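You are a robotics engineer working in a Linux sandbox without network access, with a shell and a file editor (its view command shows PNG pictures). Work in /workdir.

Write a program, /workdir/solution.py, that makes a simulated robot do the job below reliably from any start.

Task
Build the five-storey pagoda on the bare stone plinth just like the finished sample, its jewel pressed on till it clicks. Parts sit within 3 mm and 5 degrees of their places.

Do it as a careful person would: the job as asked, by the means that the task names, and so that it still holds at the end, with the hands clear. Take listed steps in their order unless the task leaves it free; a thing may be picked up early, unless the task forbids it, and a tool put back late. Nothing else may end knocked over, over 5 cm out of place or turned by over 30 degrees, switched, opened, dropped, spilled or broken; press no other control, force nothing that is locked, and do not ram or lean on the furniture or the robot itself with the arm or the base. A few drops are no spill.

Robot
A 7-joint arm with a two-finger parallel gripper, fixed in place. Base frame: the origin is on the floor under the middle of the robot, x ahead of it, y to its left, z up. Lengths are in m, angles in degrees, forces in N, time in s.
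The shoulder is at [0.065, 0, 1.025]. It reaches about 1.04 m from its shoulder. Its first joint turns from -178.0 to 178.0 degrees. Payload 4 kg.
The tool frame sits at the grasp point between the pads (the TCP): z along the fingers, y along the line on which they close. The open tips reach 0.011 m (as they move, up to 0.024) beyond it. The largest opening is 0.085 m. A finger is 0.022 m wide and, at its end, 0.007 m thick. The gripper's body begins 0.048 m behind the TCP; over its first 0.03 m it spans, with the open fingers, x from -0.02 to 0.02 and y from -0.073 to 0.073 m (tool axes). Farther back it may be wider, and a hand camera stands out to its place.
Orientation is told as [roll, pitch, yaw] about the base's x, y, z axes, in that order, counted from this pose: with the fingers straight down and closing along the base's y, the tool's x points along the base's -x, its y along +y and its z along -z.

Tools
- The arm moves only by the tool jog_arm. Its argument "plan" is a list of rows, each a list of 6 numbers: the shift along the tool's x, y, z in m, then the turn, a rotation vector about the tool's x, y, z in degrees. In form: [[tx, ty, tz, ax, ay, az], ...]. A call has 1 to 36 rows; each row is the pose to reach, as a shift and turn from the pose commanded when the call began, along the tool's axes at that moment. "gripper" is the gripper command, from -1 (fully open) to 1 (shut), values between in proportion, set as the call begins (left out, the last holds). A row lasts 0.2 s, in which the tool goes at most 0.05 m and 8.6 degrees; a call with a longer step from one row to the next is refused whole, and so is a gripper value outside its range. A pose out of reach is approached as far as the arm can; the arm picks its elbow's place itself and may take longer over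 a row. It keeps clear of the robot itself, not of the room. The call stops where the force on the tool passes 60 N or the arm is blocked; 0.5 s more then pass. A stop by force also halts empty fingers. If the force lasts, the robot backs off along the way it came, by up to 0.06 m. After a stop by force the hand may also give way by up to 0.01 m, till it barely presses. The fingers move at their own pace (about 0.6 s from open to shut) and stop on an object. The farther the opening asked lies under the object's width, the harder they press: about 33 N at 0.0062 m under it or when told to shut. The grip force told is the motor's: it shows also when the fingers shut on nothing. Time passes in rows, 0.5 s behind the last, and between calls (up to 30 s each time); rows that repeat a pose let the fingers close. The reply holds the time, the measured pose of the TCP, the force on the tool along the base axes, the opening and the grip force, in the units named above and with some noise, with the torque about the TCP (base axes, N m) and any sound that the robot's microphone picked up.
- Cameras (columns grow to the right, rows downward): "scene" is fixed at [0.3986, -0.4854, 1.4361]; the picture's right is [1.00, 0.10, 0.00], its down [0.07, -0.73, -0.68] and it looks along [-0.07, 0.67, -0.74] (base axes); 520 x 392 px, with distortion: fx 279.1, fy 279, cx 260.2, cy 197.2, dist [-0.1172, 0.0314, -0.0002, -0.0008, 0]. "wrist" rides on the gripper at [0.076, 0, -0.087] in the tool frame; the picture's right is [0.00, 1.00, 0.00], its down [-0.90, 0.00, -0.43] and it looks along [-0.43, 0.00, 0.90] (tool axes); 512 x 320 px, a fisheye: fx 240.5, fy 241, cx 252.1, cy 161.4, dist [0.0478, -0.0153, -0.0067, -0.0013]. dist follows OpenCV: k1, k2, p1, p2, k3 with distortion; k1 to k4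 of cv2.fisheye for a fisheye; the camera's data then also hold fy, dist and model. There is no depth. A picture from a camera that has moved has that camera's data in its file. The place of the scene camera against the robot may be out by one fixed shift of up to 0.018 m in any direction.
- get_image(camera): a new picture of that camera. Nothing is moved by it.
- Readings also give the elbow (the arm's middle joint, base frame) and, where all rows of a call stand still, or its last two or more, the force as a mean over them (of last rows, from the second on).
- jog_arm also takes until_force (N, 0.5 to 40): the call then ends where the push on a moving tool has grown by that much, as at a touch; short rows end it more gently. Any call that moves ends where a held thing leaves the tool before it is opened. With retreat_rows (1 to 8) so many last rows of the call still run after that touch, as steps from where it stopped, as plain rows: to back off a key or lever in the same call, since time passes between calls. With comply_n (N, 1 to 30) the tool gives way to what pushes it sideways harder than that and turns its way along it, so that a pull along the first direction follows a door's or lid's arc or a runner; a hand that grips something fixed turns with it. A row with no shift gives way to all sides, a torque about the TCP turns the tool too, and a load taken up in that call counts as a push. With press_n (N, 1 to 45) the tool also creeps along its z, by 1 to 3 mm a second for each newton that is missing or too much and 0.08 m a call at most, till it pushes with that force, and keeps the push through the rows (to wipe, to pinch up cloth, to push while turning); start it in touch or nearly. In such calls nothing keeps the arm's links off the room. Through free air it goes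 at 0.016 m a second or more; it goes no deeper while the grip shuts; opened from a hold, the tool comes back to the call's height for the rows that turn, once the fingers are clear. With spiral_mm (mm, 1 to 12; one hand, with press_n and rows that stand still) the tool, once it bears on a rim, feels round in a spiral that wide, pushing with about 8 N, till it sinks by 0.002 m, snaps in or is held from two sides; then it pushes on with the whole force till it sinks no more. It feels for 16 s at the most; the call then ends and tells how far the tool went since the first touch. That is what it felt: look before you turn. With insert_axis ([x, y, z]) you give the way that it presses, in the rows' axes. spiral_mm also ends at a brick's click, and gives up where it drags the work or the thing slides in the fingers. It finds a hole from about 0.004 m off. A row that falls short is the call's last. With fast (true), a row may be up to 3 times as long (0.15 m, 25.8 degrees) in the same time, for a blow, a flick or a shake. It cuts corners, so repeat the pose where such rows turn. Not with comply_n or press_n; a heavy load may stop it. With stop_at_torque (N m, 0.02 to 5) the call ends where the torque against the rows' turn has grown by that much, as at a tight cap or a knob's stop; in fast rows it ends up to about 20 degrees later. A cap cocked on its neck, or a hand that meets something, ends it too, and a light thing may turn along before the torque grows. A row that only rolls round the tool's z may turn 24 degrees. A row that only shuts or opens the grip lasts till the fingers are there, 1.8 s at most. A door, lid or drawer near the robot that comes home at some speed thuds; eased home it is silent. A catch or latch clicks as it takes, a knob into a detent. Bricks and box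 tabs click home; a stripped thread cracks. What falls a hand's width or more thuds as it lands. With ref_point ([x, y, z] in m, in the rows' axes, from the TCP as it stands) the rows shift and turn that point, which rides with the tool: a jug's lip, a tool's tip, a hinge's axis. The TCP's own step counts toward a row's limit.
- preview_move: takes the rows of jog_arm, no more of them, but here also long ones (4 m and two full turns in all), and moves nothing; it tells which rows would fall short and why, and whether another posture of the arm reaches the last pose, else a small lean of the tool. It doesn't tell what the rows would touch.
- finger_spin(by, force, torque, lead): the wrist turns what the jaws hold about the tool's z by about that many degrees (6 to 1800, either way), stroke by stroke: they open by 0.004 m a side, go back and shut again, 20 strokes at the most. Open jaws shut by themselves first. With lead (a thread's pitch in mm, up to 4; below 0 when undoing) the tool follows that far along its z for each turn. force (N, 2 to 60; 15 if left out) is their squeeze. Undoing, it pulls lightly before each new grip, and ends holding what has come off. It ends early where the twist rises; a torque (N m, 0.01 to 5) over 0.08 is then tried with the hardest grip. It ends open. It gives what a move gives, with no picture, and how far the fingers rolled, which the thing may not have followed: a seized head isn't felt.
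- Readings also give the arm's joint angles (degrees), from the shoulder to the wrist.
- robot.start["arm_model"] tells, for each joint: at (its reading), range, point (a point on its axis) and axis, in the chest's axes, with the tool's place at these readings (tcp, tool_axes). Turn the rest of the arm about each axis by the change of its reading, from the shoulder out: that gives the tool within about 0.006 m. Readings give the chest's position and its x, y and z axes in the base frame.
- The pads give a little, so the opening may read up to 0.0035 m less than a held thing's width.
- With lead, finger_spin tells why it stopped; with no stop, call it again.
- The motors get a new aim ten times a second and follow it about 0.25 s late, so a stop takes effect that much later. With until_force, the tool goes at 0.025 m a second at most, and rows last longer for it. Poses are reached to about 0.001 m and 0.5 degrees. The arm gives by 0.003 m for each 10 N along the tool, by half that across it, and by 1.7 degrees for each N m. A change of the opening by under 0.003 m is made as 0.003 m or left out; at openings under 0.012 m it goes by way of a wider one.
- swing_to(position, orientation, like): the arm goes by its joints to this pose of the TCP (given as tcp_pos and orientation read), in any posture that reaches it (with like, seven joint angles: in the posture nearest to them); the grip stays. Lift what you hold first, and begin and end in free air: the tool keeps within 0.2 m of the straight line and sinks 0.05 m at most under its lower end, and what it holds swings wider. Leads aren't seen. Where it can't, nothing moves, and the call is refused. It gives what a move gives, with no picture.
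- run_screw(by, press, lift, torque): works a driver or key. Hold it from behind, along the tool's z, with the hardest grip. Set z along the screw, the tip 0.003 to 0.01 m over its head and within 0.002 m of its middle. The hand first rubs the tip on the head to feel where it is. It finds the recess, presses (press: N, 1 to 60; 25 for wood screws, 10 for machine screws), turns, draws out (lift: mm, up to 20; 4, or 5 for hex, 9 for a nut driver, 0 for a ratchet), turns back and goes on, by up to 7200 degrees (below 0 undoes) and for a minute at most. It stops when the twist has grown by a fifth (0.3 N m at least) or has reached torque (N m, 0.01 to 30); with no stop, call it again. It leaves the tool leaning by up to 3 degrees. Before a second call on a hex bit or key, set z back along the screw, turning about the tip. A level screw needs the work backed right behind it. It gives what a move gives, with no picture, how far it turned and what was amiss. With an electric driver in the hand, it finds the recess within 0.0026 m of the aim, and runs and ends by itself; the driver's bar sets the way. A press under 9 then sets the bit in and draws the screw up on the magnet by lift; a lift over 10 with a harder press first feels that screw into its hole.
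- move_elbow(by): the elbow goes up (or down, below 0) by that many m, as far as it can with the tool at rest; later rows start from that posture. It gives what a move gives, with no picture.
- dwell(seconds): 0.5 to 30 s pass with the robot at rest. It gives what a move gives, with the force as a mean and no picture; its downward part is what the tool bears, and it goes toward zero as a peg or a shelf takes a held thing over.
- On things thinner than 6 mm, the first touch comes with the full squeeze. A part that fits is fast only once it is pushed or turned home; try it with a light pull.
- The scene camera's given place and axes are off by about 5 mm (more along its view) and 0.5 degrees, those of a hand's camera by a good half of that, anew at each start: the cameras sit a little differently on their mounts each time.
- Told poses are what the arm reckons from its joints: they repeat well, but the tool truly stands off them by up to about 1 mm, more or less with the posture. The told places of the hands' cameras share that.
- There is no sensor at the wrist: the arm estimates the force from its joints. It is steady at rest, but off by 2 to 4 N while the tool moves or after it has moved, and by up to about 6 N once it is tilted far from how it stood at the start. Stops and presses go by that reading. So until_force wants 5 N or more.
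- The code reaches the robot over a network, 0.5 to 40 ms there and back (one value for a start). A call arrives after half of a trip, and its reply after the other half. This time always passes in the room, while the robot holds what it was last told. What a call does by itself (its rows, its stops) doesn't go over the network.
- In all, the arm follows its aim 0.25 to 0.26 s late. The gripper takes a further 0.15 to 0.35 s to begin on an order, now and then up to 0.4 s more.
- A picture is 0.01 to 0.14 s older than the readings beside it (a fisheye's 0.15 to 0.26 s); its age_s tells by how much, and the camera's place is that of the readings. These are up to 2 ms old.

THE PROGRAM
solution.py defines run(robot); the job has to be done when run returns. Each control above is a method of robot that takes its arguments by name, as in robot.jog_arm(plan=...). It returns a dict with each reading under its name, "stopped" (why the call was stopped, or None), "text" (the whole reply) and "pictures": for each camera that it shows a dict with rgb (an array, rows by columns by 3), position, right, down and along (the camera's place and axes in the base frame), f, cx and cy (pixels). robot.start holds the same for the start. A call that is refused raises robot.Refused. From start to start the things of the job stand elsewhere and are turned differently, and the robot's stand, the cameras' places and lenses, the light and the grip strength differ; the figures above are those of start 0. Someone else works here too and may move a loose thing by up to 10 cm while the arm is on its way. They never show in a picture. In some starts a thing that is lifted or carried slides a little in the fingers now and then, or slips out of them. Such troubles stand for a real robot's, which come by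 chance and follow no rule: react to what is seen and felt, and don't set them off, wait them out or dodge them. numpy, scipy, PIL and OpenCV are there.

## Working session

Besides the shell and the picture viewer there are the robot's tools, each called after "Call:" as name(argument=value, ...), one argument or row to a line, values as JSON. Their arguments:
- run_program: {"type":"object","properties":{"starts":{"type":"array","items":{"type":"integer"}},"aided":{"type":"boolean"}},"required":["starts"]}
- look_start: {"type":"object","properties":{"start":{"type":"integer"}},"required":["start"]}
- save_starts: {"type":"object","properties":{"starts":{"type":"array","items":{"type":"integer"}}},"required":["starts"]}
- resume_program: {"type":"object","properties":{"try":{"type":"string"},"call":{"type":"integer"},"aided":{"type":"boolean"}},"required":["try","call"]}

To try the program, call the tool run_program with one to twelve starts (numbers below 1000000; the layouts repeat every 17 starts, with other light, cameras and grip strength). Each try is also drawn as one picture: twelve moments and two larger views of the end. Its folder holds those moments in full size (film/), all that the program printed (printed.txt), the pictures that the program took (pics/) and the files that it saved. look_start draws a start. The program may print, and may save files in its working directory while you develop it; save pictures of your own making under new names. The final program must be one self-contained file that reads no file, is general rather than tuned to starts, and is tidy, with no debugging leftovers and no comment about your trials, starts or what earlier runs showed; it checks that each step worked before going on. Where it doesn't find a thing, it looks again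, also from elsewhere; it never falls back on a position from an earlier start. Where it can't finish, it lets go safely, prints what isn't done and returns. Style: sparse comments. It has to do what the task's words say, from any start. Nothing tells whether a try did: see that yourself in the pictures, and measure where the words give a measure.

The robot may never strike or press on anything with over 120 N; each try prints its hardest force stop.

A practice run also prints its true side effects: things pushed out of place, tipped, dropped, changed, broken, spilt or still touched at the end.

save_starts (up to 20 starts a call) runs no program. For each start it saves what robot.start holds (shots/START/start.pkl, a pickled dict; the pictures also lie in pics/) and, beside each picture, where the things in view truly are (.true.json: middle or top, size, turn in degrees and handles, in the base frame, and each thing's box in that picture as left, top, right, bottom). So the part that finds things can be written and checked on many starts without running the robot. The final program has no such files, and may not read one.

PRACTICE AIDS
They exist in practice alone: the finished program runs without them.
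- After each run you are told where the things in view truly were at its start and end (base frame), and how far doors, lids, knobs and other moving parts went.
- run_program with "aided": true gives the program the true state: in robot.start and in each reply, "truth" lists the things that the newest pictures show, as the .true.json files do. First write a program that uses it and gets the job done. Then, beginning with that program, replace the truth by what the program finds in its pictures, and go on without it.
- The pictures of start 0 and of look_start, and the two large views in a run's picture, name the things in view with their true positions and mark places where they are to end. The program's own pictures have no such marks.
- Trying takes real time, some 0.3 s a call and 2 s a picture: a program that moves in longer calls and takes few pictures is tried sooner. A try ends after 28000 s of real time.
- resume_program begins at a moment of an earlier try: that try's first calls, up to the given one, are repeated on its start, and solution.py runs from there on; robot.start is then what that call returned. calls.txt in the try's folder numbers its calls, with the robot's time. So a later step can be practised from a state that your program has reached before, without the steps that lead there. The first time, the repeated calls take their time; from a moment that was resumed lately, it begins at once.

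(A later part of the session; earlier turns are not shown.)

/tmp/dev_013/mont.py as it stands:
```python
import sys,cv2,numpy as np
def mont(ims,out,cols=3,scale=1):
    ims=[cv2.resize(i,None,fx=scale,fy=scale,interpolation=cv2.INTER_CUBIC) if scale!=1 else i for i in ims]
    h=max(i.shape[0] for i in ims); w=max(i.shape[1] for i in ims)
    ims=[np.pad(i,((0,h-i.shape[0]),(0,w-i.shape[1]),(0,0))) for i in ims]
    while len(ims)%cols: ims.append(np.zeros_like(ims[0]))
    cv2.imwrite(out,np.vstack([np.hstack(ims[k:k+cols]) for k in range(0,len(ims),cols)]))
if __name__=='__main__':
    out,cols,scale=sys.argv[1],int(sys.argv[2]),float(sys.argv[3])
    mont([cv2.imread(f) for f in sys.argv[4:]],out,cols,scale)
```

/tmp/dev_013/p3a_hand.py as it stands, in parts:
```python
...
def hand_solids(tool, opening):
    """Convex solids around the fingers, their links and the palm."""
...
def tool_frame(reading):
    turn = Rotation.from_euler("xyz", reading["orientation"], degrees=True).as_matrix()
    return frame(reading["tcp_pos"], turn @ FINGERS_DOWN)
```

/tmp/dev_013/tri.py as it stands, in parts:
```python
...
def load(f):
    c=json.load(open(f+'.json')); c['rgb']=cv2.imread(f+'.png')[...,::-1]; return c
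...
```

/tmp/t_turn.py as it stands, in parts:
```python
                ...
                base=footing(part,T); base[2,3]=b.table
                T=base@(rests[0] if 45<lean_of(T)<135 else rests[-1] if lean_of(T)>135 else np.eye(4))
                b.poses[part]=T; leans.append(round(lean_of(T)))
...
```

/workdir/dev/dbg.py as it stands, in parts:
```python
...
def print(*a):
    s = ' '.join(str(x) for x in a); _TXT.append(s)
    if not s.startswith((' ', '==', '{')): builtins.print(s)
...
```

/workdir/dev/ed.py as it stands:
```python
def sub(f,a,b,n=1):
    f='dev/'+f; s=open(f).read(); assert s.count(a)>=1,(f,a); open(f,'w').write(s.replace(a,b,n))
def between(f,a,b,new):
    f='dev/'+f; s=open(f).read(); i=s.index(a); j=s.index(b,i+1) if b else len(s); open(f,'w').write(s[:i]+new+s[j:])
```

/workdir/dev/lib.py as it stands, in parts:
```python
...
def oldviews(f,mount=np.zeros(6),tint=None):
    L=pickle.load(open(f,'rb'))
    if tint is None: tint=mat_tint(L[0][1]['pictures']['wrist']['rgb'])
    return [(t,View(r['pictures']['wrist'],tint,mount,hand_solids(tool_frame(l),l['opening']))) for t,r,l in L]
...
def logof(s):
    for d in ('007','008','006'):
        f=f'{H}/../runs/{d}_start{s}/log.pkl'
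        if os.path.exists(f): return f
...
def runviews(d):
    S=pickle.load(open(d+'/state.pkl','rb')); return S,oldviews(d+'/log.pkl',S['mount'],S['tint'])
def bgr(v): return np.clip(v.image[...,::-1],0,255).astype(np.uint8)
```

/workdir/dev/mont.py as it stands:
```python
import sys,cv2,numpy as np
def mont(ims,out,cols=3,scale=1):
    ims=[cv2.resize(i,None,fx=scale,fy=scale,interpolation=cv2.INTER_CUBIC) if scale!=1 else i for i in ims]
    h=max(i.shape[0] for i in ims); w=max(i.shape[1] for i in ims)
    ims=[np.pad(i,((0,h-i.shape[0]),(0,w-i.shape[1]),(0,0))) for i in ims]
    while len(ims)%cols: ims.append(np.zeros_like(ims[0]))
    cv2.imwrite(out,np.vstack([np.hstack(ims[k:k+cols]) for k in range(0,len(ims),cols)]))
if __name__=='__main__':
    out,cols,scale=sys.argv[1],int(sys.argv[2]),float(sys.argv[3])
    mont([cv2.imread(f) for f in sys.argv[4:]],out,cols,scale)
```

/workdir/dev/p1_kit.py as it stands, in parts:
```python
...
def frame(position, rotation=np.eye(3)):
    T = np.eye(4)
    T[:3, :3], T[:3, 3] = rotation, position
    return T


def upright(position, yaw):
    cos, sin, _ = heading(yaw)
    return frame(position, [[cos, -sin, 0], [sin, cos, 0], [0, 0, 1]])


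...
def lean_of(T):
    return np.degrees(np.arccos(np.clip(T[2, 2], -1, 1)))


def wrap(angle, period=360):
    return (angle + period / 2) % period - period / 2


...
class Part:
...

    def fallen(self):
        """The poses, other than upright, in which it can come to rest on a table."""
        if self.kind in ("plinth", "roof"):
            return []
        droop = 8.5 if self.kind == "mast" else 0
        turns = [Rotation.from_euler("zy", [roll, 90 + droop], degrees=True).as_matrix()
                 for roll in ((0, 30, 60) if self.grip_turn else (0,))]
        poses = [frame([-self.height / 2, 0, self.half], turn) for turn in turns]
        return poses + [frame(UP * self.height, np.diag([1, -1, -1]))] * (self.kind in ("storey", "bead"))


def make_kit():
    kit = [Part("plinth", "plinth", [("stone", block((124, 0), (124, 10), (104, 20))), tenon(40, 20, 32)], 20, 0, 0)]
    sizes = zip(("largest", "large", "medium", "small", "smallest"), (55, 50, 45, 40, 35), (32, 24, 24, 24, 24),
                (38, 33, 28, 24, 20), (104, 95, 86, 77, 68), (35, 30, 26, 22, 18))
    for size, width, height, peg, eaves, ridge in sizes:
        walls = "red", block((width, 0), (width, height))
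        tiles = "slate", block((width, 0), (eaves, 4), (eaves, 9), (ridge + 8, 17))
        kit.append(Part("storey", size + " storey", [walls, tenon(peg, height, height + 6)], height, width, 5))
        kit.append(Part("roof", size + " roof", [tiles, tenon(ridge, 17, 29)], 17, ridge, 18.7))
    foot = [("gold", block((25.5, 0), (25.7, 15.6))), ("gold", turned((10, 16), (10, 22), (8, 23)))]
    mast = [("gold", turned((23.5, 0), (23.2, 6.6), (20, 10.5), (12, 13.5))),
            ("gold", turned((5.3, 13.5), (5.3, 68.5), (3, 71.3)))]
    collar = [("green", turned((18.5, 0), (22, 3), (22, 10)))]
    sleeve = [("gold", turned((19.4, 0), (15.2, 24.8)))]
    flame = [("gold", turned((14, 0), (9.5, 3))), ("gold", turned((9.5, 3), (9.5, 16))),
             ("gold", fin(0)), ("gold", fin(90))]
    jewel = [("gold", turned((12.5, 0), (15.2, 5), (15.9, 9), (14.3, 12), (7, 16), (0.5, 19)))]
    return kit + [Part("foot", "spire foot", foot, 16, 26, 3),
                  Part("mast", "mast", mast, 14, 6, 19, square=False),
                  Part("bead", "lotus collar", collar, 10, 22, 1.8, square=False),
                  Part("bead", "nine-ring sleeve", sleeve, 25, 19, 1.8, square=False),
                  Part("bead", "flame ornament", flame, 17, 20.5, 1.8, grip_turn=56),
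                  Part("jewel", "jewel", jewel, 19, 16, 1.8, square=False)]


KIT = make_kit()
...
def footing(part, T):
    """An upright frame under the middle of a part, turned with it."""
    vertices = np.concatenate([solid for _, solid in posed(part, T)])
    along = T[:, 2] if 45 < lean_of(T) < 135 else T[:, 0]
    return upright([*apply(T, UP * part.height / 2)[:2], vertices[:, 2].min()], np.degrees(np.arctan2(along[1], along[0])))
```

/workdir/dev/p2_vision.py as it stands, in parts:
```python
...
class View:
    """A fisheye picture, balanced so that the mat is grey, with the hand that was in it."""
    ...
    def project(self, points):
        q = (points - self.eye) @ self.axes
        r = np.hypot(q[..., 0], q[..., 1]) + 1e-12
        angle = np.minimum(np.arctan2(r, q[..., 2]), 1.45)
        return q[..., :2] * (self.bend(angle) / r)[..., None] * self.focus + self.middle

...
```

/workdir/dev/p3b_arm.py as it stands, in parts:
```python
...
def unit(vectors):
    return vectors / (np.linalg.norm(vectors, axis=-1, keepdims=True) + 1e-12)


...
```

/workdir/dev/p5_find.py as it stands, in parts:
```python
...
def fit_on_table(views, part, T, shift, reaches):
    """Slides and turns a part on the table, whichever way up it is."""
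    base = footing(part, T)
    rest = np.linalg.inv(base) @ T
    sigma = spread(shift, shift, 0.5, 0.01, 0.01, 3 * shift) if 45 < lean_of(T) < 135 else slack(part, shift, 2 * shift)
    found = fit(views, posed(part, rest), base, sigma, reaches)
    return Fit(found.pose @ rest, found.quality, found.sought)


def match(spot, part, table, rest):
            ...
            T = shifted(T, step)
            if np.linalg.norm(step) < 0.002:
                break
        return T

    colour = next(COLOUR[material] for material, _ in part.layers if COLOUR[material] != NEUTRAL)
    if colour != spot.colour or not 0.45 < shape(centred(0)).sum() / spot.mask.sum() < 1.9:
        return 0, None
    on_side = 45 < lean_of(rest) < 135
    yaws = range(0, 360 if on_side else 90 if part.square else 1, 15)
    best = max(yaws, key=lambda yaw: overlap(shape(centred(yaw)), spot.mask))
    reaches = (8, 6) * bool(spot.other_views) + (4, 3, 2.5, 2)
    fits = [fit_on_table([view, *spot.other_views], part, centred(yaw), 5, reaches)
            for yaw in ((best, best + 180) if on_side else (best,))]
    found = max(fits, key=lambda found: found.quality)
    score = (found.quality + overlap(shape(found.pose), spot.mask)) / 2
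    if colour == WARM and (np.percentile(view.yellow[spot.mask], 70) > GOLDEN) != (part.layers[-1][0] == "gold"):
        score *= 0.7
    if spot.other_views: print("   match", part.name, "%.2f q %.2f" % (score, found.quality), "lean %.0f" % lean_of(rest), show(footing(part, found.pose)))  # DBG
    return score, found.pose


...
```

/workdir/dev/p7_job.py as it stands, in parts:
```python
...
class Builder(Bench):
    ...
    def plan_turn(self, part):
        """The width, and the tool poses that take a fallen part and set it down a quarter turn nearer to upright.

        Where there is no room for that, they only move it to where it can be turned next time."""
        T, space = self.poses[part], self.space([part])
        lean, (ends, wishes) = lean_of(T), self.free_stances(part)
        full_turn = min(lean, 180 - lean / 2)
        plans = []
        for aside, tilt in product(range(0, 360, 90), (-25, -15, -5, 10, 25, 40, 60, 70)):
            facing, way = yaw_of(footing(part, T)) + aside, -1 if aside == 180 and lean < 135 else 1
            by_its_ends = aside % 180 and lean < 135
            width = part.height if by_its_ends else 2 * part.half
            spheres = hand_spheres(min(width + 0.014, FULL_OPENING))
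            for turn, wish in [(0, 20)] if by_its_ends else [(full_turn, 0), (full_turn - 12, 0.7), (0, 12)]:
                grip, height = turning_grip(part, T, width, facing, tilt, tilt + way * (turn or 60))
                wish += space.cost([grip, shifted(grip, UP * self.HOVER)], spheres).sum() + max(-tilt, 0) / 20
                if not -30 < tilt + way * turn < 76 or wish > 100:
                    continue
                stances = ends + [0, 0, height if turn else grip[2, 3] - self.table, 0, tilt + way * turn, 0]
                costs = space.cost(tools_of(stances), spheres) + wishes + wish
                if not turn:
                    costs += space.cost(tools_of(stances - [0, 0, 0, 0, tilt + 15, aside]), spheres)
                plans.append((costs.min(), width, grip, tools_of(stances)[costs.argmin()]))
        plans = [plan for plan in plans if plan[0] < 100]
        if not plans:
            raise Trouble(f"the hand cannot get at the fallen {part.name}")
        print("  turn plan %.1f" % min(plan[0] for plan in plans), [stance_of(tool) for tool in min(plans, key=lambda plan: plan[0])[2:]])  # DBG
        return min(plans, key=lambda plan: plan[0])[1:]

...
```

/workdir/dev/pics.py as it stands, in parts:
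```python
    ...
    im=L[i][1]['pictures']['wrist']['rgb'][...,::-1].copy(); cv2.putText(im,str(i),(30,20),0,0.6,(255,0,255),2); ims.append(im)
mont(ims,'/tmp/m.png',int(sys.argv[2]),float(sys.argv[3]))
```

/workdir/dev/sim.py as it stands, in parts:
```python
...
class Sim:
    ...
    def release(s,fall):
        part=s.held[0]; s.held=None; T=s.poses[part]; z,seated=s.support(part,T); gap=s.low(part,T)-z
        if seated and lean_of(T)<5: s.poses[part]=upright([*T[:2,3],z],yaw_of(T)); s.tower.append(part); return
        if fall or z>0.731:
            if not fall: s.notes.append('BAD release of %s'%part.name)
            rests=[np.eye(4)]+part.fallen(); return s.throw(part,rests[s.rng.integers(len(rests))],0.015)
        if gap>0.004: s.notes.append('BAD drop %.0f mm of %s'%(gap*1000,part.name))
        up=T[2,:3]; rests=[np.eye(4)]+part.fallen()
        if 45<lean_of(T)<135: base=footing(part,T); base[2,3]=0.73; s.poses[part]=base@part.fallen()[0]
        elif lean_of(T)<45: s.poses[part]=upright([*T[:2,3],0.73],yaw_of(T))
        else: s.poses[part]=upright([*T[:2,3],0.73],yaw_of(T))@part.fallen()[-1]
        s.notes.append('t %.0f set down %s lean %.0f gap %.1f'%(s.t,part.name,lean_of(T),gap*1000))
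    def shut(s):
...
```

```bash
cd /workdir && awk '/== spire foot/{c++} c>=1' runs/026_start24/trace.txt | grep -v "snap" | cut -c1-190 | sed -n 1,125p
```

```text
== spire foot 430.5
  plan [ 0.55  0.   19.51 33.33  0.05]
   go [ 0.56  0.12  0.83  0.    0.   19.51] 3 [13.0, 40.2, 0.3, 90.2, -0.7, 49.6, 7.4] 
   pic 69 call 256
  fit [559.1 115.6 729. ] [ 0.   0.  19.2] 0.81 0.96 82
   go [ 0.56  0.12  0.82 -0.   -0.   19.2 ] 1 [13.4, 41.5, 0.8, 90.3, -0.5, 48.4, 6.6] 
   down [-0.14  0.44 -0.37] [ 0.1 -0.1 -0. ] F [0.0, -0.1, 2.0] open 0.0461 0.1  
   pic 70 call 261
  fit [559.2 115.7 729. ] [ 0.   0.  19.8] 0.70 0.98 126
   shut  F [0.7, -0.5, 1.4] open 0.026 35.9  
   pic 71 call 263
  sight [-0.7 -0.3 -0.9] [-0.  -0.4 -0. ] 0.80 61
   go [ 0.56  0.12  0.79 -0.2   0.1  19.3 ] 1 [13.0, 44.7, 0.3, 92.0, -0.6, 43.3, 6.9] 
  station (270, np.float64(0.11), 0) 2.5
   carry 2 z 0.292 clutter 1.7/14
   go [ 0.63  0.24  1.02  0.    0.   33.33] 1 [17.8, 41.1, -1.4, 72.1, 0.8, 67.0, 7.2] stopped in row 6: the held thing left the tool; the commanded pose is now the measured one
Trying again: the spire foot slipped out.
   go [ 0.55  0.17  0.89  0.   10.   18.88] 1 [18.5, 30.6, -0.1, 96.1, -0.1, 43.4, 0.7] 
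   pic 72 call 270
  moved flame ornament
   go [ 0.45  0.21  0.84  0.   10.   29.29] 1 [27.6, 27.8, -2.1, 115.0, 2.9, 27.0, -2.9] 
   pic 73 call 272
   go [  0.45   0.24   0.85   0.     0.   -10.1 ] 1 [36.6, 33.7, 8.8, 100.7, -6.9, 46.2, -34.2] 
   pic 74 call 274
   go [ 0.47  0.22  0.85  0.    0.   89.9 ] 3 [15.6, 35.8, -18.7, 98.9, 14.7, 47.7, 48.7] 
   pic 75 call 276
   go [  0.56   0.21   0.85   0.     0.   -38.48] 3 [30.7, 42.7, 14.0, 82.6, -11.4, 55.9, -52.4] 
   pic 76 call 279
   go [ 0.57  0.19  0.85  0.    0.   61.52] 3 [13.1, 43.0, -12.8, 82.7, 11.0, 55.6, 32.9] 
   pic 77 call 281
   match flame ornament 0.80 q 0.75 lean 0 [465.9 232.  729. ] [ 0.   0.  67.2]
   match flame ornament 0.45 q 0.33 lean 90 [470.6 233.7 729. ] [  0.    0.  -62.9]
   match flame ornament 0.44 q 0.32 lean 90 [466.8 230.6 730.1] [ 0.   0.  72.1]
   match flame ornament 0.50 q 0.42 lean 90 [464.4 235.1 730.1] [  0.    0.  108.1]
   match flame ornament 0.63 q 0.46 lean 180 [466.9 232.9 729. ] [ 0.   0.  69.4]
   match spire foot 0.61 q 0.40 lean 0 [574.2 198.8 729. ] [ 0.   0.  53.8]
   match spire foot 0.67 q 0.43 lean 90 [572.2 201.1 728.8] [  0.    0.  140.6]
  sorted 2 2 2 ['flame ornament', 'spire foot']
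== spire foot 476.8
  turn plan 2.6 [array([  0.57,   0.2 ,   0.76,   0.  , -15.  , 140.63]), array([ 0.57,  0.18,  0.75, -0.  , 63.  , 94.55])]
   go [  0.57   0.2    0.83   0.   -15.   140.63] 3 [15.3, 44.2, -23.8, 89.0, 39.9, 51.8, 82.2] 
   pic 78 call 283
  fit [569.2 203.8 728.8] [  0.    0.  142.3] 0.65 0.84 74
   go [  0.56   0.21   0.82  -0.   -15.   142.26] 1 [15.8, 44.6, -23.5, 90.9, 41.5, 49.4, 81.8] 
   down [ 0.19  0.52 -0.6 ] [-0.2  -0.1  -0.06] F [2.9, 0.7, 1.1] open 0.04 0.0  
   pic 79 call 288
  fit [565.8 206.5 728.4] [  0.    0.  139.7] 0.42 0.47 126
Trying again: the spire foot is not where it was.
   go [ 0.54  0.18  0.91  0.   10.   20.9 ] 3 [17.3, 28.7, -4.9, 96.9, 3.6, 44.5, -2.9] 
   pic 80 call 293
   go [  0.56   0.21   0.85   0.     0.   -38.78] 3 [28.4, 42.7, 10.7, 82.1, -8.9, 55.9, -54.2] 
   pic 81 call 295
   go [ 0.57  0.19  0.85  0.    0.   61.22] 3 [11.1, 43.6, -15.7, 82.2, 13.1, 56.1, 31.3] 
   pic 82 call 297
   match spire foot 0.66 q 0.51 lean 0 [573.8 198.5 729. ] [ 0.  0. 55.]
   match spire foot 0.51 q 0.35 lean 90 [574.6 200.4 729. ] [ 0.   0.  65.1]
  sorted 1 1 1 ['spire foot']
== spire foot 511.7
  plan [  1.6    0.    55.01 123.33   0.05]
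   go [ 0.57  0.2   0.83  0.    0.   55.01] 1 [13.4, 45.5, -13.8, 80.5, 12.0, 55.4, 25.1] 
   pic 83 call 299
  fit [572.5 197.5 729. ] [ 0.   0.  62.3] 0.48 0.97 81
   go [ 0.57  0.2   0.82 -0.    0.   62.31] 1 [12.1, 46.5, -15.6, 81.6, 13.7, 53.6, 31.1] 
   down [ 0.27 -0.37  0.63] [ 0.1  -0.2  -0.11] F [-0.4, 0.4, 2.4] open 0.0461 0.0  
   pic 84 call 304
  fit [572.6 195.6 729. ] [ 0.   0.  65.5] 0.24 0.96 123
Trying again: the spire foot is not where it was.
   go [ 0.53  0.18  0.89  0.   10.   21.18] 1 [16.4, 29.3, -6.3, 98.9, 4.5, 42.0, -3.2] 
   pic 85 call 308
   go [  0.56   0.21   0.85   0.     0.   -38.76] 3 [27.9, 42.9, 10.0, 81.8, -8.4, 56.1, -54.5] 
   pic 86 call 310
   go [ 0.57  0.19  0.85  0.    0.   61.24] 3 [10.8, 43.7, -16.2, 81.9, 13.4, 56.4, 30.6] 
   pic 87 call 312
   match spire foot 0.64 q 0.49 lean 0 [573.9 198.7 729. ] [ 0.   0.  55.3]
   match spire foot 0.51 q 0.36 lean 90 [574.9 200.5 729. ] [ 0.   0.  62.8]
  sorted 1 1 1 ['spire foot']
== spire foot 537.5
  plan [  1.21   0.   325.31 303.33   0.05]
   go [  0.57   0.2    0.83   0.     0.   -34.69] 3 [26.5, 44.5, 9.5, 81.3, -7.9, 54.8, -49.8] 
   pic 88 call 314
  fit [574.5 200.9 729. ] [ 0.   0.  53.3] 0.71 0.96 81
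   go [  0.57   0.2    0.82   0.    -0.   -36.72] 1 [26.2, 45.7, 9.4, 81.4, -8.9, 53.7, -50.7] 
   down [ 0.19 -0.15  0.83] [-0.1   0.2  -0.18] F [1.1, 0.4, 1.1] open 0.0461 0.1  
   pic 89 call 319
  fit [571.  202.8 729. ] [ 0.   0.  52.8] 0.67 1.00 122
   shut  F [1.0, 0.3, 1.0] open 0.026 35.6  
   pic 90 call 321
  sight [-0.  -0.1  0.1] [ 0.  -0.5  0.2] 0.96 57
   go [  0.57   0.2    0.79   0.     0.2  -36.9 ] 1 [26.6, 48.6, 9.5, 83.0, -9.3, 49.0, -51.1] 
  station (290, np.float64(0.08), 0) 2.7
   carry 4 z 0.150 clutter 2.6/15
   go [  0.51   0.26   1.02  -0.    -0.   -56.67] 3 [39.7, 30.5, 16.1, 70.6, -8.1, 80.3, -80.9] 
   pic 91 call 324
  hold slide -0.4 lean 0.2 0.71/0.96 7 0.026
  top [559.5 342.5 945.1] [ 0.  -0.  33.2] 0.78 22 was [559.1 343.  945. ] [ 0.   0.  32.9]
  top [559.4 342.7 945.2] [-0.   0.  33.1] 0.81 37 was [559.5 342.5 945.1] [ 0.  -0.  33.2]
   go [  0.56   0.34   1.02  -0.    -0.   -56.67] 1 [39.5, 43.7, 15.3, 46.7, -10.8, 90.6, -85.1] 
   go [  0.56   0.34   1.01  -0.    -0.   -56.67] 1 [39.9, 43.7, 15.4, 48.8, -10.6, 88.2, -85.1] 
   entry [0.74 0.03 0.21] [-0.3   0.   -0.03] F [-0.1, -1.0, 0.9] open 0.026 35.8  
   in [ 0.44  0.53 11.21] [-0.1  -0.1   0.07] F [-1.1, -0.4, 1.0] open 0.026 35.8 stopped in row 5: the force on the tool chang 
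   in [ 1.14  0.53 11.21] [-0.1  -0.2   0.07] F [-1.3, 0.2, 0.7] open 0.026 35.4 stopped in row 6: the force on the tool chang 
   in [ 1.04  0.53 11.31] [-0.6  -0.1   0.17] F [-0.6, -0.6, 0.6] open 0.026 35.7 stopped in row 7: the force on the tool chang 
  station (270, np.float64(0.08), 0) 2.5
   carry 2 z 0.293 clutter 2.9/5
   go [  0.48   0.29   1.02  -0.    -0.   -56.67] 1 [43.3, 29.3, 15.6, 72.5, -7.5, 79.2, -85.2] 
   pic 92 call 335
  hold slide 0.4 lean 0.2 0.72/0.96 7 0.026
  top [559.5 343.8 945.7] [-0.  -0.  32.9] 0.72 43 was [559.4 342.7 945.2] [-0.   0.  33.1]
  top [559.4 342.9 946.1] [ 0.  -0.  32.6] 0.72 80 was [559.5 343.8 945.7] [-0.  -0.  32.9]
   go [  0.56   0.34   1.02  -0.    -0.   -56.67] 1 [39.5, 43.6, 14.9, 46.9, -10.3, 90.3, -85.1] 
   go [  0.56   0.34   1.01  -0.    -0.   -56.67] 1 [39.7, 44.0, 15.0, 48.2, -10.2, 88.9, -85.4] 
   entry [-0.02 -0.38 -0.25] [ 0.1   0.1  -0.13] F [1.2, -1.1, -0.5] open 0.026 35.5  
   in [ 0.18 -0.08 10.45] [-0.1   0.   -0.13] F [0.6, -1.4, 1.6] open 0.026 35.5 stopped in row 4: the force on the tool chang 
   in [ 0.78  0.22 10.45] [-0.5  -0.2  -0.03] F [0.8, -1.7, 1.9] open 0.026 36.1 stopped in row 6: the force on the tool chang 
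   in [ 0.48  1.02 10.45] [-0.6  -0.2   0.07] F [0.0, 0.0, 2.1] open 0.026 35.7 stopped in row 8: the force on the tool chang 
  station (270, np.float64(0.08), 0) 2.5
   carry 2 z 0.293 clutter 2.9/5
   go [  0.48   0.29   1.02  -0.    -0.   -56.67] 1 [42.7, 29.1, 15.0, 72.4, -7.6, 79.3, -84.8] 
   pic 93 call 346
  hold slide 0.5 lean 0.2 0.77/0.96 7 0.026
  top [559.9 343.3 946.5] [ 0.  -0.  32.8] 0.74 43 was [559.4 342.9 946.1] [ 0.  -0.  32.6]
  top [559.4 342.8 946.6] [ 0.  -0.  32.5] 0.70 122 was [559.9 343.3 946.5] [ 0.  -0.  32.8]
   go [  0.56   0.34   1.02  -0.    -0.   -56.67] 1 [39.3, 43.9, 14.5, 46.1, -10.2, 90.9, -85.6] 
   go [  0.56   0.34   1.01  -0.    -0.   -56.67] 1 [39.7, 43.5, 14.6, 48.9, -9.9, 88.2, -85.5] 
   entry [-0.4  -0.34 -0.07] [-0.3   0.1  -0.03] F [1.1, -0.2, 0.6] open 0.026 36.2  
```

```bash
cd /workdir && cat > /tmp/c.py <<'EOF'
import sys; sys.path.insert(0,'dev')
from lib import *
d=sys.argv[1]; P=np.array(eval(sys.argv[2])); ids=eval(sys.argv[3]); half=int(sys.argv[4]) if len(sys.argv)>4 else 40
S=pickle.load(open(d+'/state.pkl','rb')); L=pickle.load(open(d+'/log.pkl','rb'))
ims=[]
for i in ids:
    t,r,l=L[i]; v=View(r['pictures']['wrist'],S['tint'],S['mount'],hand_solids(tool_frame(l),l['opening']))
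    c=v.project(P); u=np.clip(c.astype(int)-half,0,v.size-2*half)
    raw=np.clip(r['pictures']['wrist']['rgb'][...,::-1]/S['tint'][::-1],0,255).astype(np.uint8)
    im=cv2.resize(raw[u[1]:u[1]+2*half,u[0]:u[0]+2*half],(320,320),interpolation=cv2.INTER_CUBIC)
    cv2.putText(im,str(i),(3,15),0,0.5,(0,0,255)); ims.append(im)
while len(ims)%4: ims.append(ims[0]*0)
cv2.imwrite('/tmp/m.png',np.vstack([np.hstack(ims[k:k+4]) for k in range(0,len(ims),4)]))
EOF
cp /tmp/c.py dev/crop.py; python dev/crop.py runs/026_start24 "[0.573,0.201,0.741]" "[76,77,78,79,83,84,88,89]" 45
```

```text
(no output)
```

View /tmp/m.png

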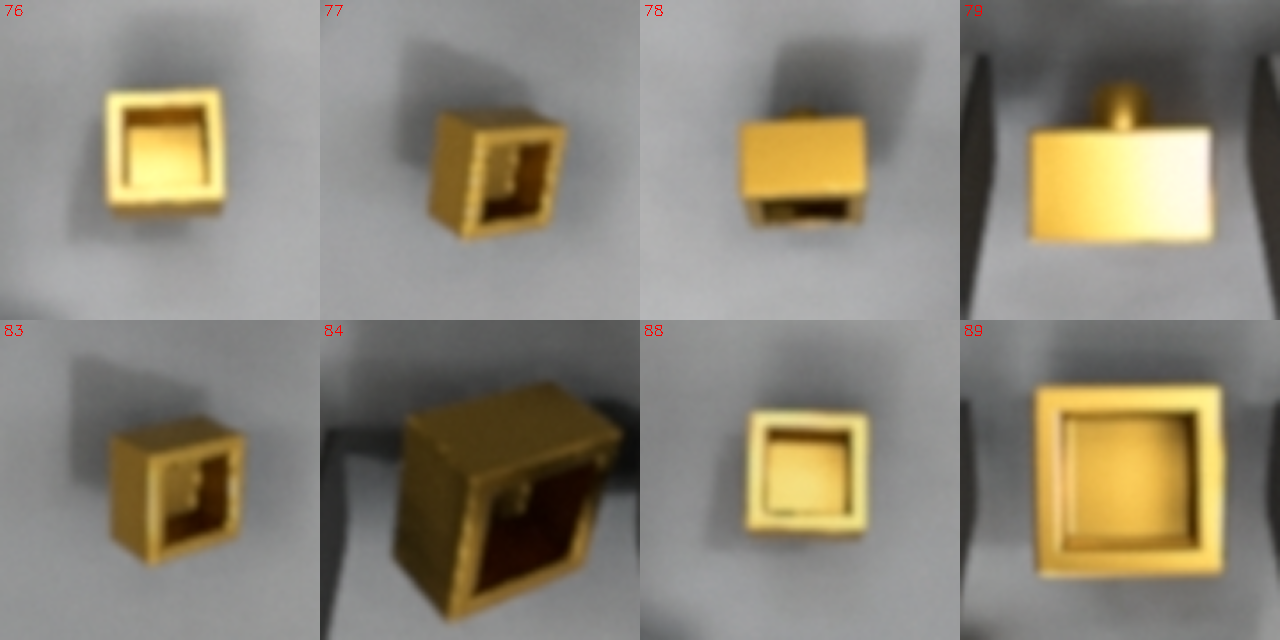

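```bash
cd /workdir && cat > /tmp/rest.py <<'EOF'
import sys; sys.path.insert(0,'dev')
from lib import *
from scipy.spatial import ConvexHull
rng=np.random.default_rng(0)
D=unit(rng.normal(size=(40000,3)))
for p in KIT[1:]:
    V=np.concatenate([v for _,v in p.layers])
    vol=[(ConvexHull(v).volume,v) for _,v in p.layers]
    pts=rng.uniform(V.min(0),V.max(0),size=(100000,3)); ins=np.zeros(len(pts),bool)
    for _,v in p.layers:
        E=ConvexHull(v).equations; ins|=(pts@E[:,:3].T+E[:,3]).max(1)<0
    com=np.array([0,0,pts[ins][:,2].mean()])
    out=Counter(); W=V-com
    # descend on the height of the centre of mass
    d=D[:1500].copy()
    for it in range(400):
        h=(d@W.T); k=h.argmax(1); g=W[k]-d*h.max(1)[:,None]
        d=unit(d-unit(g)*0.02*(0.99**it))
    lean=np.degrees(np.arccos(-d[:,2])); roll=np.degrees(np.arctan2(d[:,1],d[:,0]))%90 if p.square else 0*lean
    for a,b in zip(lean,roll): out[(round(a),0 if a<2 or a>178 else round(b/5)*5%90)]+=1
    print(p.name,'com %.1f'%(com[2]*1000),[(k,round(n/15)) for k,n in out.most_common(8) if n>7])
EOF
python /tmp/rest.py; grep -h "match jewel" runs/026_start20/trace.txt;  grep -h -A14 "turn plan" runs/026_start20/trace.txt | cut -c1-170
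```

```text
largest storey com 17.5 [((90, 0), 42), ((180, 0), 23), ((0, 0), 20)]
largest roof com 9.2 [((0, 0), 32), ((180, 0), 31), ((91, 0), 2), ((90, 0), 1), ((179, 0), 1), ((161, 0), 1), ((157, 0), 1), ((162, 0), 1)]
large storey com 13.4 [((90, 0), 36), ((180, 0), 25), ((0, 0), 22)]
large roof com 9.0 [((0, 0), 32), ((180, 0), 26), ((90, 0), 3), ((155, 0), 1), ((153, 0), 1), ((91, 0), 1), ((160, 0), 1), ((151, 0), 1)]
medium storey com 13.2 [((90, 0), 39), ((180, 0), 23), ((0, 0), 21)]
medium roof com 8.9 [((0, 0), 32), ((148, 0), 25), ((180, 0), 17), ((90, 0), 3), ((16, 0), 1)]
small storey com 13.2 [((90, 0), 43), ((0, 0), 20), ((180, 0), 15), ((150, 0), 2), ((149, 0), 1), ((151, 0), 1), ((152, 0), 1), ((157, 0), 1)]
small roof com 8.8 [((146, 0), 33), ((0, 0), 32), ((180, 0), 10), ((90, 0), 4)]
smallest storey com 13.0 [((90, 0), 48), ((0, 0), 18), ((148, 0), 15), ((180, 0), 9)]
smallest roof com 8.6 [((143, 0), 41), ((0, 0), 31), ((90, 0), 5), ((180, 0), 3), ((1, 0), 1)]
spire foot com 8.4 [((90, 0), 44), ((140, 0), 24), ((0, 0), 20), ((180, 0), 2)]
mast com 13.2 [((98, 0), 88), ((0, 0), 12)]
lotus collar com 5.2 [((0, 0), 41), ((180, 0), 31), ((90, 0), 29)]
nine-ring sleeve com 11.4 [((95, 0), 83), ((0, 0), 11), ((180, 0), 6)]
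flame ornament com 7.1 [((87, 45), 37), ((119, 45), 26), ((0, 0), 16), ((180, 0), 5), ((85, 0), 4), ((134, 0), 3), ((134, 85), 1), ((134, 5), 1)]
jewel com 7.6 [((85, 0), 47), ((132, 0), 25), ((105, 0), 18), ((0, 0), 11)]
   match jewel 0.71 q 0.58 lean 0 [499.1 107.1 729.6] [0. 0. 0.]
   match jewel 0.86 q 0.81 lean 90 [500.9 108.3 729.5] [ 0.   0.  32.6]
   match jewel 0.87 q 0.85 lean 0 [516.6  77.1 729.6] [0. 0. 0.]
   match jewel 0.69 q 0.63 lean 90 [515.5  75.7 729.5] [   0.     0.  -130.4]
  turn plan 1.7 [array([  0.51,   0.11,   0.76,   0.  , -15.  ,  32.6 ]), array([  0.51,   0.09,   0.75,   0.  ,  63.  , -63.62])]
   go [  0.51   0.11   0.84   0.   -15.    32.6 ] 1 [11.9, 44.3, -8.2, 84.2, 10.1, 66.9, 9.2] 
   pic 108 call 423
  fit [500.9 108.1 729.5] [ 0.   0.  31.5] 0.87 0.96 46
  stray [0.36 0.26 0.75] 80 1.5832711559166104
   go [  0.51   0.11   0.82  -0.   -15.    31.49] 1 [11.9, 45.3, -7.8, 84.6, 9.9, 65.4, 8.3] 
   down [ 0.03 -0.13 -0.55] [-0.1  -0.   -0.19] F [1.1, 0.4, 0.9] open 0.0296 0.1  
   pic 109 call 428
  fit [500.8 108.3 729.3] [ 0.   0.  31.2] 0.82 0.95 63
   shut  F [1.2, 0.4, 0.3] open 0.0152 31.1  
   go [  0.51   0.11   0.8    0.4  -14.9   31.2 ] 1 [12.4, 47.4, -7.1, 85.9, 10.3, 61.8, 7.3] 
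   carry 6 z 0.068 clutter 0.0/17
   go [  0.51   0.09   0.8    0.    63.   -63.62] 5 [80.5, 76.8, 58.4, 101.9, 2.9, 41.6, -110.1] 
   set down [-0.1   0.2   0.37] [ 0.1   0.1  -0.08] F [-1.5, 1.8, -1.7] open 0.0152 31.1 stopped in row 2: the force on the tool chang 
Trying again: the jewel had fallen over.
```

```bash
cd /workdir && grep -n "135" dev/p[0-9]*.py | cut -c1-170; python - <<'EOF'
import sys
sys.path.insert(0,'dev')
from ed import *
between('p1_kit.py','    def fallen(self):','def make_kit():','''    def fallen(self):
        """The poses, other than upright, in which it can come to rest on a table."""
        leans = {"storey": [90, 180], "foot": [90, 180], "bead": [90, 180], "mast": [98], "jewel": [90]}.get(self.kind, [])
        if self.kind in ("storey", "foot") and self.half < 0.021:   # propped up on its peg
            (_, body), (_, peg) = self.layers
            leans.append(180 - np.degrees(np.arctan2(peg[:, 2] - body[:, 2].max(), self.half - peg[:, 0]).max()))
        poses = []
        for lean in leans:
            turn = Rotation.from_euler("y", lean, degrees=True).as_matrix()
            low = min((vertices @ turn[2]).min() for _, vertices in self.layers)
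            T = frame([-turn[0, 2] * self.height / 2, 0, -low], turn)
            poses += [T @ upright([0, 0, 0], roll) for roll in ((0, 30, 60) if self.grip_turn and lean == 90 else (0,))]
        return poses


''')
sub('p1_kit.py','''def wrap(angle''','''def on_side(T):
    return 45 < lean_of(T) < 165


def wrap(angle''')
sub('p1_kit.py','T[:, 2] if 45 < lean_of(T) < 135 else','T[:, 2] if on_side(T) else')
sub('p5_find.py','if 45 < lean_of(T) < 135 else slack','if on_side(T) else slack')
sub('p5_find.py','''    on_side = 45 < lean_of(rest) < 135
    yaws = range(0, 360 if on_side else''','''    yaws = range(0, 360 if on_side(rest) else''')
sub('p5_find.py','if on_side else (best,)','if on_side(rest) else (best,)')
sub('p7_job.py','full_turn = min(lean, 180 - lean / 2)','full_turn = lean if lean < 115 else lean - 90')
sub('p7_job.py','-1 if aside == 180 and lean < 135 else 1','-1 if aside == 180 and on_side(T) else 1')
sub('p7_job.py','by_its_ends = aside % 180 and lean < 135','by_its_ends = aside % 180 and on_side(T)')
sub('p7_job.py','''            width = part.height if by_its_ends''','''            if by_its_ends and lean > 115:
                continue
            width = part.height if by_its_ends''')
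EOF
cat dev/t_fallen.py
```

```text
dev/p1_kit.py:158:    along = T[:, 2] if 45 < lean_of(T) < 135 else T[:, 0]
dev/p5_find.py:135:    sigma = spread(shift, shift, 0.5, 0.01, 0.01, 3 * shift) if 45 < lean_of(T) < 135 else slack(part, shift, 2 * shift)
dev/p5_find.py:160:    on_side = 45 < lean_of(rest) < 135
dev/p7_job.py:142:            facing, way = yaw_of(footing(part, T)) + aside, -1 if aside == 180 and lean < 135 else 1
dev/p7_job.py:143:            by_its_ends = aside % 180 and lean < 135
# replays the close looks at lost parts in recorded runs
import sys; sys.path.insert(0,'dev')
from lib import *
import lib
out=[]
lib.print=lambda *a: out.append(' '.join(str(x) for x in a))
for d in sys.argv[1:]:
    L=pickle.load(open(d+'/log.pkl','rb')); S=pickle.load(open(d+'/state.pkl','rb')); SN=pickle.load(open(d+'/snaps.pkl','rb'))
    if not SN: continue
    sn=pickle.loads(SN[min(SN)]); g=Ground.__new__(Ground); vars(g).update(sn['ground'])
    def V(i): t,r,l=L[i]; return View(r['pictures']['wrist'],S['tint'],S['mount'],hand_solids(tool_frame(l),l['opening']))
    for i in range(1,len(L)-1):
        if all('sort_out' in L[k][0] and L[k][1]['built']>0 for k in (i,i+1)) and (i+2>=len(L) or 'sort_out' not in L[i+2][0]):
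            P={BY[n]:T for n,T in L[i][1]['poses'].items()}
            known=[s for p,T in P.items() for m,s in posed(p,T)]
            j=i-1
            while 'search' not in L[j][0].split('/')[2]: j-=1
            spots=[s for s in spots_in([V(k) for k in range(j,i)],g,S['table'],known) if s.doubt<1.4]
            o=[V(i),V(i+1)]
            spots=[s for s in spots if o[0].inside(o[0].project(s.place),90)]
            for s in spots: s.other_views=o
            out.clear(); r=identify(spots,[p for p in KIT if p not in P],S['table'],set(KIT))
            print(d[-10:],i,[p.name for p in r],' | '.join(' '.join(x.split('q')[0].split()[-1:]+x.split('lean')[1].split()[:1]) for x in out),[show(footing(p,T)) for p,T in r.items()])
```

```bash
cd /workdir && python - <<'EOF'
import sys
sys.path.insert(0,'dev')
from ed import *
between('sim.py',"        if 45<lean_of(T)<135: base","        s.notes.append('t %.0f set down","""        base=footing(part,T); base[2,3]=0.73; s.poses[part]=base@min(rests,key=lambda R:abs(lean_of(R)-lean_of(T)))
""")
sub('t_turn.py',"T=base@(rests[0] if 45<lean_of(T)<135 else rests[-1] if lean_of(T)>135 else np.eye(4))","T=base@min(rests+[np.eye(4)],key=lambda R:abs(lean_of(R)-lean_of(T)))")
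EOF
python -c "
import sys; sys.path.insert(0,'dev')
from lib import *
for p in KIT: print(p.name,[round(lean_of(T)) for T in p.fallen()])" | tr '\n' ';'; python dev/t_fallen.py runs/026_start* runs/025_start* | cut -c1-250
```

```text
plinth [];largest storey [90, 180];largest roof [];large storey [90, 180];large roof [];medium storey [90, 180];medium roof [];small storey [90, 180, 149];small roof [];smallest storey [90, 180, 148];smallest roof [];spire foot [90, 180, 140];mast [98];lotus collar [90, 180];nine-ring sleeve [90, 180];flame ornament [90, 90, 90, 180];jewel [90];26_start17 24 ['largest storey'] 0.94 0 | 0.43 90 | 0.74 180 ['[453.8 587.9 728.9] [ 0.   0.  60.1]']
26_start17 83 ['smallest roof'] 0.88 0 ['[668.5 235.5 728.9] [ 0.   0.  12.4]']
26_start17 89 ['smallest roof'] 0.90 0 ['[652.4 248.8 728.9] [0.  0.  0.7]']
26_start17 96 ['smallest roof'] 0.90 0 ['[619.1 277.5 728.9] [ 0.   0.  11.3]']
26_start18 25 ['largest storey'] 0.92 0 | 0.47 90 | 0.59 180 ['[342.6 481.6 729.1] [ 0.   0.  62.7]']
26_start18 41 ['large storey'] 0.94 0 | 0.37 90 | 0.69 180 ['[702.6 308.1 729.1] [ 0.   0.  75.6]']
26_start20 21 ['largest storey'] 0.91 0 | 0.45 90 | 0.61 180 ['[438.8 170.  729.6] [ 0.   0.  69.7]']
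26_start20 106 ['jewel'] 0.71 0 | 0.86 90 ['[500.9 108.3 729.5] [ 0.   0.  32.6]']
26_start20 111 ['jewel'] 0.87 0 | 0.69 90 ['[516.6  77.1 729.6] [0. 0. 0.]']
26_start23 38 ['large storey'] 0.90 0 | 0.39 90 | 0.70 180 ['[721.   17.4 729.7] [ 0.   0.  76.7]']
26_start23 57 ['medium roof'] 0.58 0 ['[116.4 692.2 729.7] [0.  0.  5.5]']
26_start24 76 ['spire foot'] 0.61 0 | 0.67 90 | 0.65 180 | 0.84 140 ['[573.5 200.2 728.6] [  0.    0.  143.5]']
26_start24 81 ['spire foot'] 0.66 0 | 0.51 90 | 0.67 180 | 0.84 140 ['[573.4 200.1 728.5] [  0.    0.  144.2]']
26_start24 86 ['spire foot'] 0.64 0 | 0.51 90 | 0.67 180 | 0.85 140 ['[573.6 200.2 728.7] [  0.    0.  143.6]']
26_start24 95 ['spire foot'] 0.66 0 | 0.53 90 | 0.68 180 | 0.86 140 ['[573.1 200.9 728.7] [  0.    0.  143.3]']
26_start24 100 ['spire foot'] 0.64 0 | 0.51 90 | 0.68 180 | 0.86 140 ['[573.1 200.9 728.8] [  0.    0.  143.6]']
26_start24 105 ['spire foot'] 0.63 0 | 0.51 90 | 0.68 180 | 0.85 140 ['[573.2 200.9 728.7] [  0.    0.  144.1]']
26_start24 110 ['spire foot'] 0.65 0 | 0.49 90 | 0.67 180 | 0.84 140 ['[573.1 201.1 728.6] [  0.    0.  143.7]']
26_start24 119 ['spire foot'] 0.63 0 | 0.51 90 | 0.68 180 | 0.85 140 ['[573.4 201.5 728.7] [  0.    0.  143.3]']
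26_start24 124 ['spire foot'] 0.66 0 | 0.52 90 | 0.68 180 | 0.85 140 ['[573.2 201.4 728.7] [  0.    0.  142.6]']
26_start24 129 ['spire foot'] 0.65 0 | 0.52 90 | 0.67 180 | 0.86 140 ['[573.3 201.4 728.7] [  0.    0.  143.3]']
26_start24 134 ['spire foot'] 0.65 0 | 0.51 90 | 0.67 180 | 0.85 140 ['[573.1 201.5 728.7] [  0.    0.  143.1]']
26_start24 143 ['spire foot'] 0.65 0 | 0.52 90 | 0.69 180 | 0.88 140 ['[573.  200.8 728.7] [  0.    0.  143.8]']
26_start27 49 ['medium storey'] 0.86 0 | 0.50 90 | 0.59 180 ['[ 600.3 -102.6  728.7] [ 0.   0.  39.8]']
26_start27 70 ['small roof'] 0.86 0 ['[188.8 448.1 728.7] [ 0.   0.  44.6]']
26_start32 41 ['medium storey'] 0.90 0 | 0.43 90 | 0.68 180 ['[637.1   8.2 729.7] [ 0.   0.  38.5]']
25_start11 24 ['largest storey'] 0.92 0 | 0.42 90 | 0.63 180 ['[231.6 409.7 732.2] [ 0.   0.  49.5]']
25_start11 34 ['largest roof'] 0.84 0 ['[414.3 518.1 732.2] [ 0.   0.  38.9]']
25_start13 33 ['largest roof'] 0.82 0 ['[456.  367.3 729.9] [ 0.   0.  44.2]']
25_start13 59 ['medium roof'] 0.77 0 ['[278.8 572.7 729.9] [ 0.   0.  45.9]']
25_start13 107 ['nine-ring sleeve'] 0.53 0 | 0.77 90 | 0.53 180 ['[739.9  64.6 729.7] [   0.     0.  -169.3]']
25_start13 112 ['nine-ring sleeve'] 0.48 0 | 0.70 90 | 0.44 180 ['[714.2  78.7 729.6] [  0.    0.  -64.7]']
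25_start13 117 ['nine-ring sleeve'] 0.84 0 | 0.40 90 | 0.60 180 ['[721.5  92.6 729.9] [0. 0. 0.]']
25_start16 76 ['spire foot'] 0.93 0 | 0.58 90 | 0.82 180 | 0.72 140 ['[738.8 191.6 729.8] [ 0.   0.  54.7]']
```

```bash
cd /workdir && awk '/== smallest roof/{c++} /== spire foot/{exit} c>=1' runs/026_start17/trace.txt | grep -v "snap\|pic \|match" | cut -c1-150 | grep -v "^   go.*\] $" | head -70; echo; awk '/== medium roof/{c++} c==1' runs/026_start23/trace.txt | cut -c1-150 | head -12;  awk '/== largest storey/{c++} c==1' runs/026_start18/trace.txt | cut -c1-150 | head -12
```

```text
== smallest roof 464.1
  plan [ 1.05  7.    2.95 31.05  0.04]
  fit [738.9 193.3 728.9] [0. 0. 3.] 0.87 0.98 51
   down [-0.96 -0.48 -0.45] [-0.1  -0.    0.07] F [0.3, -0.9, -1.3] open 0.0384 0.1  
  fit [738.8 193.  728.9] [0.  0.  3.3] 0.82 0.96 81
   shut  F [-0.2, -1.3, -1.4] open 0.018 33.1  
  sight [ 0.4 -0.   0.3] [0.  0.1 0. ] 0.86 38
  station (290, np.float64(0.11), 0) 3.1
   carry 2 z 0.287 clutter 0.0/16
   SOUND heard: thud
   go [ 0.54  0.31  1.02 -0.    7.   31.05] 1 [23.5, 44.8, -0.3, 65.2, 1.1, 62.9, -7.4] stopped in row 6: the held thing left the tool; the commanded 
Trying again: the smallest roof slipped out.
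  sorted 1 1 1 ['smallest roof']
== smallest roof 495.4
  plan [ 0.67  0.   12.38 31.05  0.04]
  fit [668.8 235.3 728.9] [ 0.   0.  13.6] 0.86 0.99 54
   down [-0.13  0.31  0.31] [-0.1   0.1   0.26] F [0.1, -0.7, -0.4] open 0.0384 0.1  
  fit [669.  235.2 728.9] [ 0.   0.  11.9] 0.77 0.95 81
   shut  F [-0.2, -1.0, -0.3] open 0.018 32.5  
  sight [ 0.2 -0.   0.2] [0.  0.1 0. ] 0.96 38
  station (290, np.float64(0.11), 0) 2.5
   carry 2 z 0.286 clutter 0.0/13
   go [ 0.54  0.31  1.01  0.    0.   31.05] 1 [24.8, 50.4, -0.4, 59.2, 0.6, 70.4, -5.6] stopped in row 4: the held thing left the tool; the commanded 
Trying again: the smallest roof slipped out.
  sorted 1 1 1 ['smallest roof']
== smallest roof 524.8
  plan [  0.62   0.    90.71 121.05   0.04]
  fit [652.4 249.1 728.9] [0.  0.  1.2] 0.95 0.93 53
   down [ 0.31  0.23 -0.09] [-0.1  -0.   -0.18] F [-0.7, -0.5, -0.5] open 0.038 0.1  
  fit [652.6 248.8 728.9] [0.  0.  0.8] 0.89 0.92 81
   shut  F [-0.3, -0.5, -0.1] open 0.018 32.7  
  sight [0.  0.2 0.2] [-0.2  0.1  0. ] 0.91 38
  station (210, np.float64(0.11), 0) 2.8
   carry 2 z 0.286 clutter 0.1/13
   go [  0.56   0.33   1.01  -0.    -0.   121.05] 1 [19.8, 49.1, -20.0, 57.5, 15.6, 75.2, 69.7] stopped in row 5: the held thing left the tool; the co
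Trying again: the smallest roof slipped out.
  sorted 2 2 1 ['smallest roof']
== smallest roof 560.1
  plan [  2.04   0.   281.31 301.05   0.04]
  fit [619.2 277.2 728.9] [ 0.   0.  11.3] 0.81 0.99 54
   down [ 0.72 -0.87  0.51] [-0.2  -0.5  -0.22] F [0.5, -1.2, -2.3] open 0.0384 0.3  
  fit [619.4 277.6 728.9] [ 0.   0.  12.2] 0.65 0.97 80
   shut  F [0.5, -0.3, -2.4] open 0.018 32.4  
  sight [ 0.  -0.4  0.3] [ 0.3  0.  -0. ] 0.76 38
  station (70, np.float64(0.08), 0) 4.0
   carry 2 z 0.286 clutter 2.1/14
  hold slide 0.2 lean 0.1 0.69/0.76 1 0.018
  top [431.7 397.5 921.3] [  0.   -0.  -58.8] 0.87 96 was [431.  398.9 921.8] [  0.  -0. -59.]
  top [429.9 398.1 919.7] [  0.   -0.  -58.8] 0.82 231 was [431.7 397.5 921.3] [  0.   -0.  -58.8]
   entry [-0.12 -0.06 -0.24] [ 0.1  -0.2   0.15] F [0.2, -1.2, -0.9] open 0.018 33.3  
   in [ 0.08 -0.06  0.56] [-0.1  -0.1  -0.05] F [0.3, -1.1, 0.3] open 0.018 32.6 stopped in row 3: the force on the tool chang 
  off axis [ 1.44 -0.41 -0.  ]
   in [-0.14  0.21  0.1 ] [-0.1 -0.1  0. ] F [-1.1, -2.3, 5.1] open 0.018 32.3  
  top [431.2 397.9 943.7] [ 0.   0.  31.4] 0.93 26 was [429.9 398.1 943.7] [ 0.  0. 31.]

== medium roof 313.8
  plan [ 0.98  7.   91.89 52.03  0.05]
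   go [ 0.12  0.69  0.85  0.    7.   91.89] 1 [79.3, 58.6, -15.5, 49.3, 13.8, 66.5, 0.1] 
   pic 55 call 181
  fit [116.4 692.4 729.7] [0. 0. 3.] 0.46 0.41 75
Trying again: the medium roof is not where it was.
   go [ 0.11  0.65  0.89  0.   10.   85.57] 1 [78.0, 47.3, -14.9, 65.1, 12.9, 58.9, -7.0] 
   pic 56 call 185
   go [ 0.11  0.68  0.85  0.    0.   45.66] 1 [84.8, 63.6, -5.2, 36.9, 4.9, 79.8, -42.4] 
   pic 57 call 187
   go [  0.12   0.68   0.85   0.     0.   125.66] 1 [79.7, 64.4, -18.1, 36.8, 16.7, 80.3, 34.9] 
   pic 58 call 189
== largest storey 104.0
  plan [ 0.58  0.   64.41 44.01  0.07]
   go [ 0.37  0.43  0.83  0.    0.   64.41] 1 [49.8, 42.6, -7.4, 85.8, 6.4, 51.5, 5.2] 
   pic 23 call 52
  fit [371.3 432.8 729.1] [ 0.   0.  64.4] 0.78 0.93 275
   go [ 0.37  0.43  0.82 -0.    0.   64.42] 1 [49.9, 44.0, -7.3, 85.8, 6.6, 50.6, 5.1] 
Trying again: the largest storey has something in the fingers' way.
   go [ 0.35  0.4   0.89  0.   10.   54.53] 1 [49.7, 27.6, -6.3, 101.9, 4.6, 40.8, -3.6] 
   pic 24 call 60
   go [ 0.33  0.48  0.85  0.    0.   -0.03] 1 [65.6, 43.4, 8.4, 80.4, -6.9, 56.6, -56.0] 
   pic 25 call 62
   go [ 0.34  0.47  0.85  0.    0.   99.97] 1 [48.6, 44.8, -18.1, 80.2, 15.1, 57.5, 29.9] 
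```

```bash
cd /workdir && python dev/crop.py runs/026_start23 "[0.117,0.692,0.75]" "[55,56,57,58]" 70; cp /tmp/m.png /tmp/m1.png; python dev/crop.py runs/026_start18 "[0.371,0.433,0.75]" "[23,24,25,26]" 150; python -c "
import cv2,numpy as np
cv2.imwrite('/tmp/m.png',np.vstack([cv2.imread('/tmp/m1.png'),cv2.imread('/tmp/m.png')]))"; grep -n "" runs/026_start18/calls.txt | sed -n 50,60p | cut -c1-220
```

```text
50:50 104.0 s get_image
51:51 111.8 s jog_arm
52:52 111.8 s get_image
53:53 113.6 s jog_arm
54:54 115.0 s jog_arm
55:55 117.8 s jog_arm
56:56 118.9 s jog_arm
57:57 121.2 s jog_arm
58:58 122.9 s jog_arm
59:59 124.7 s jog_arm
60:60 124.7 s get_image
```

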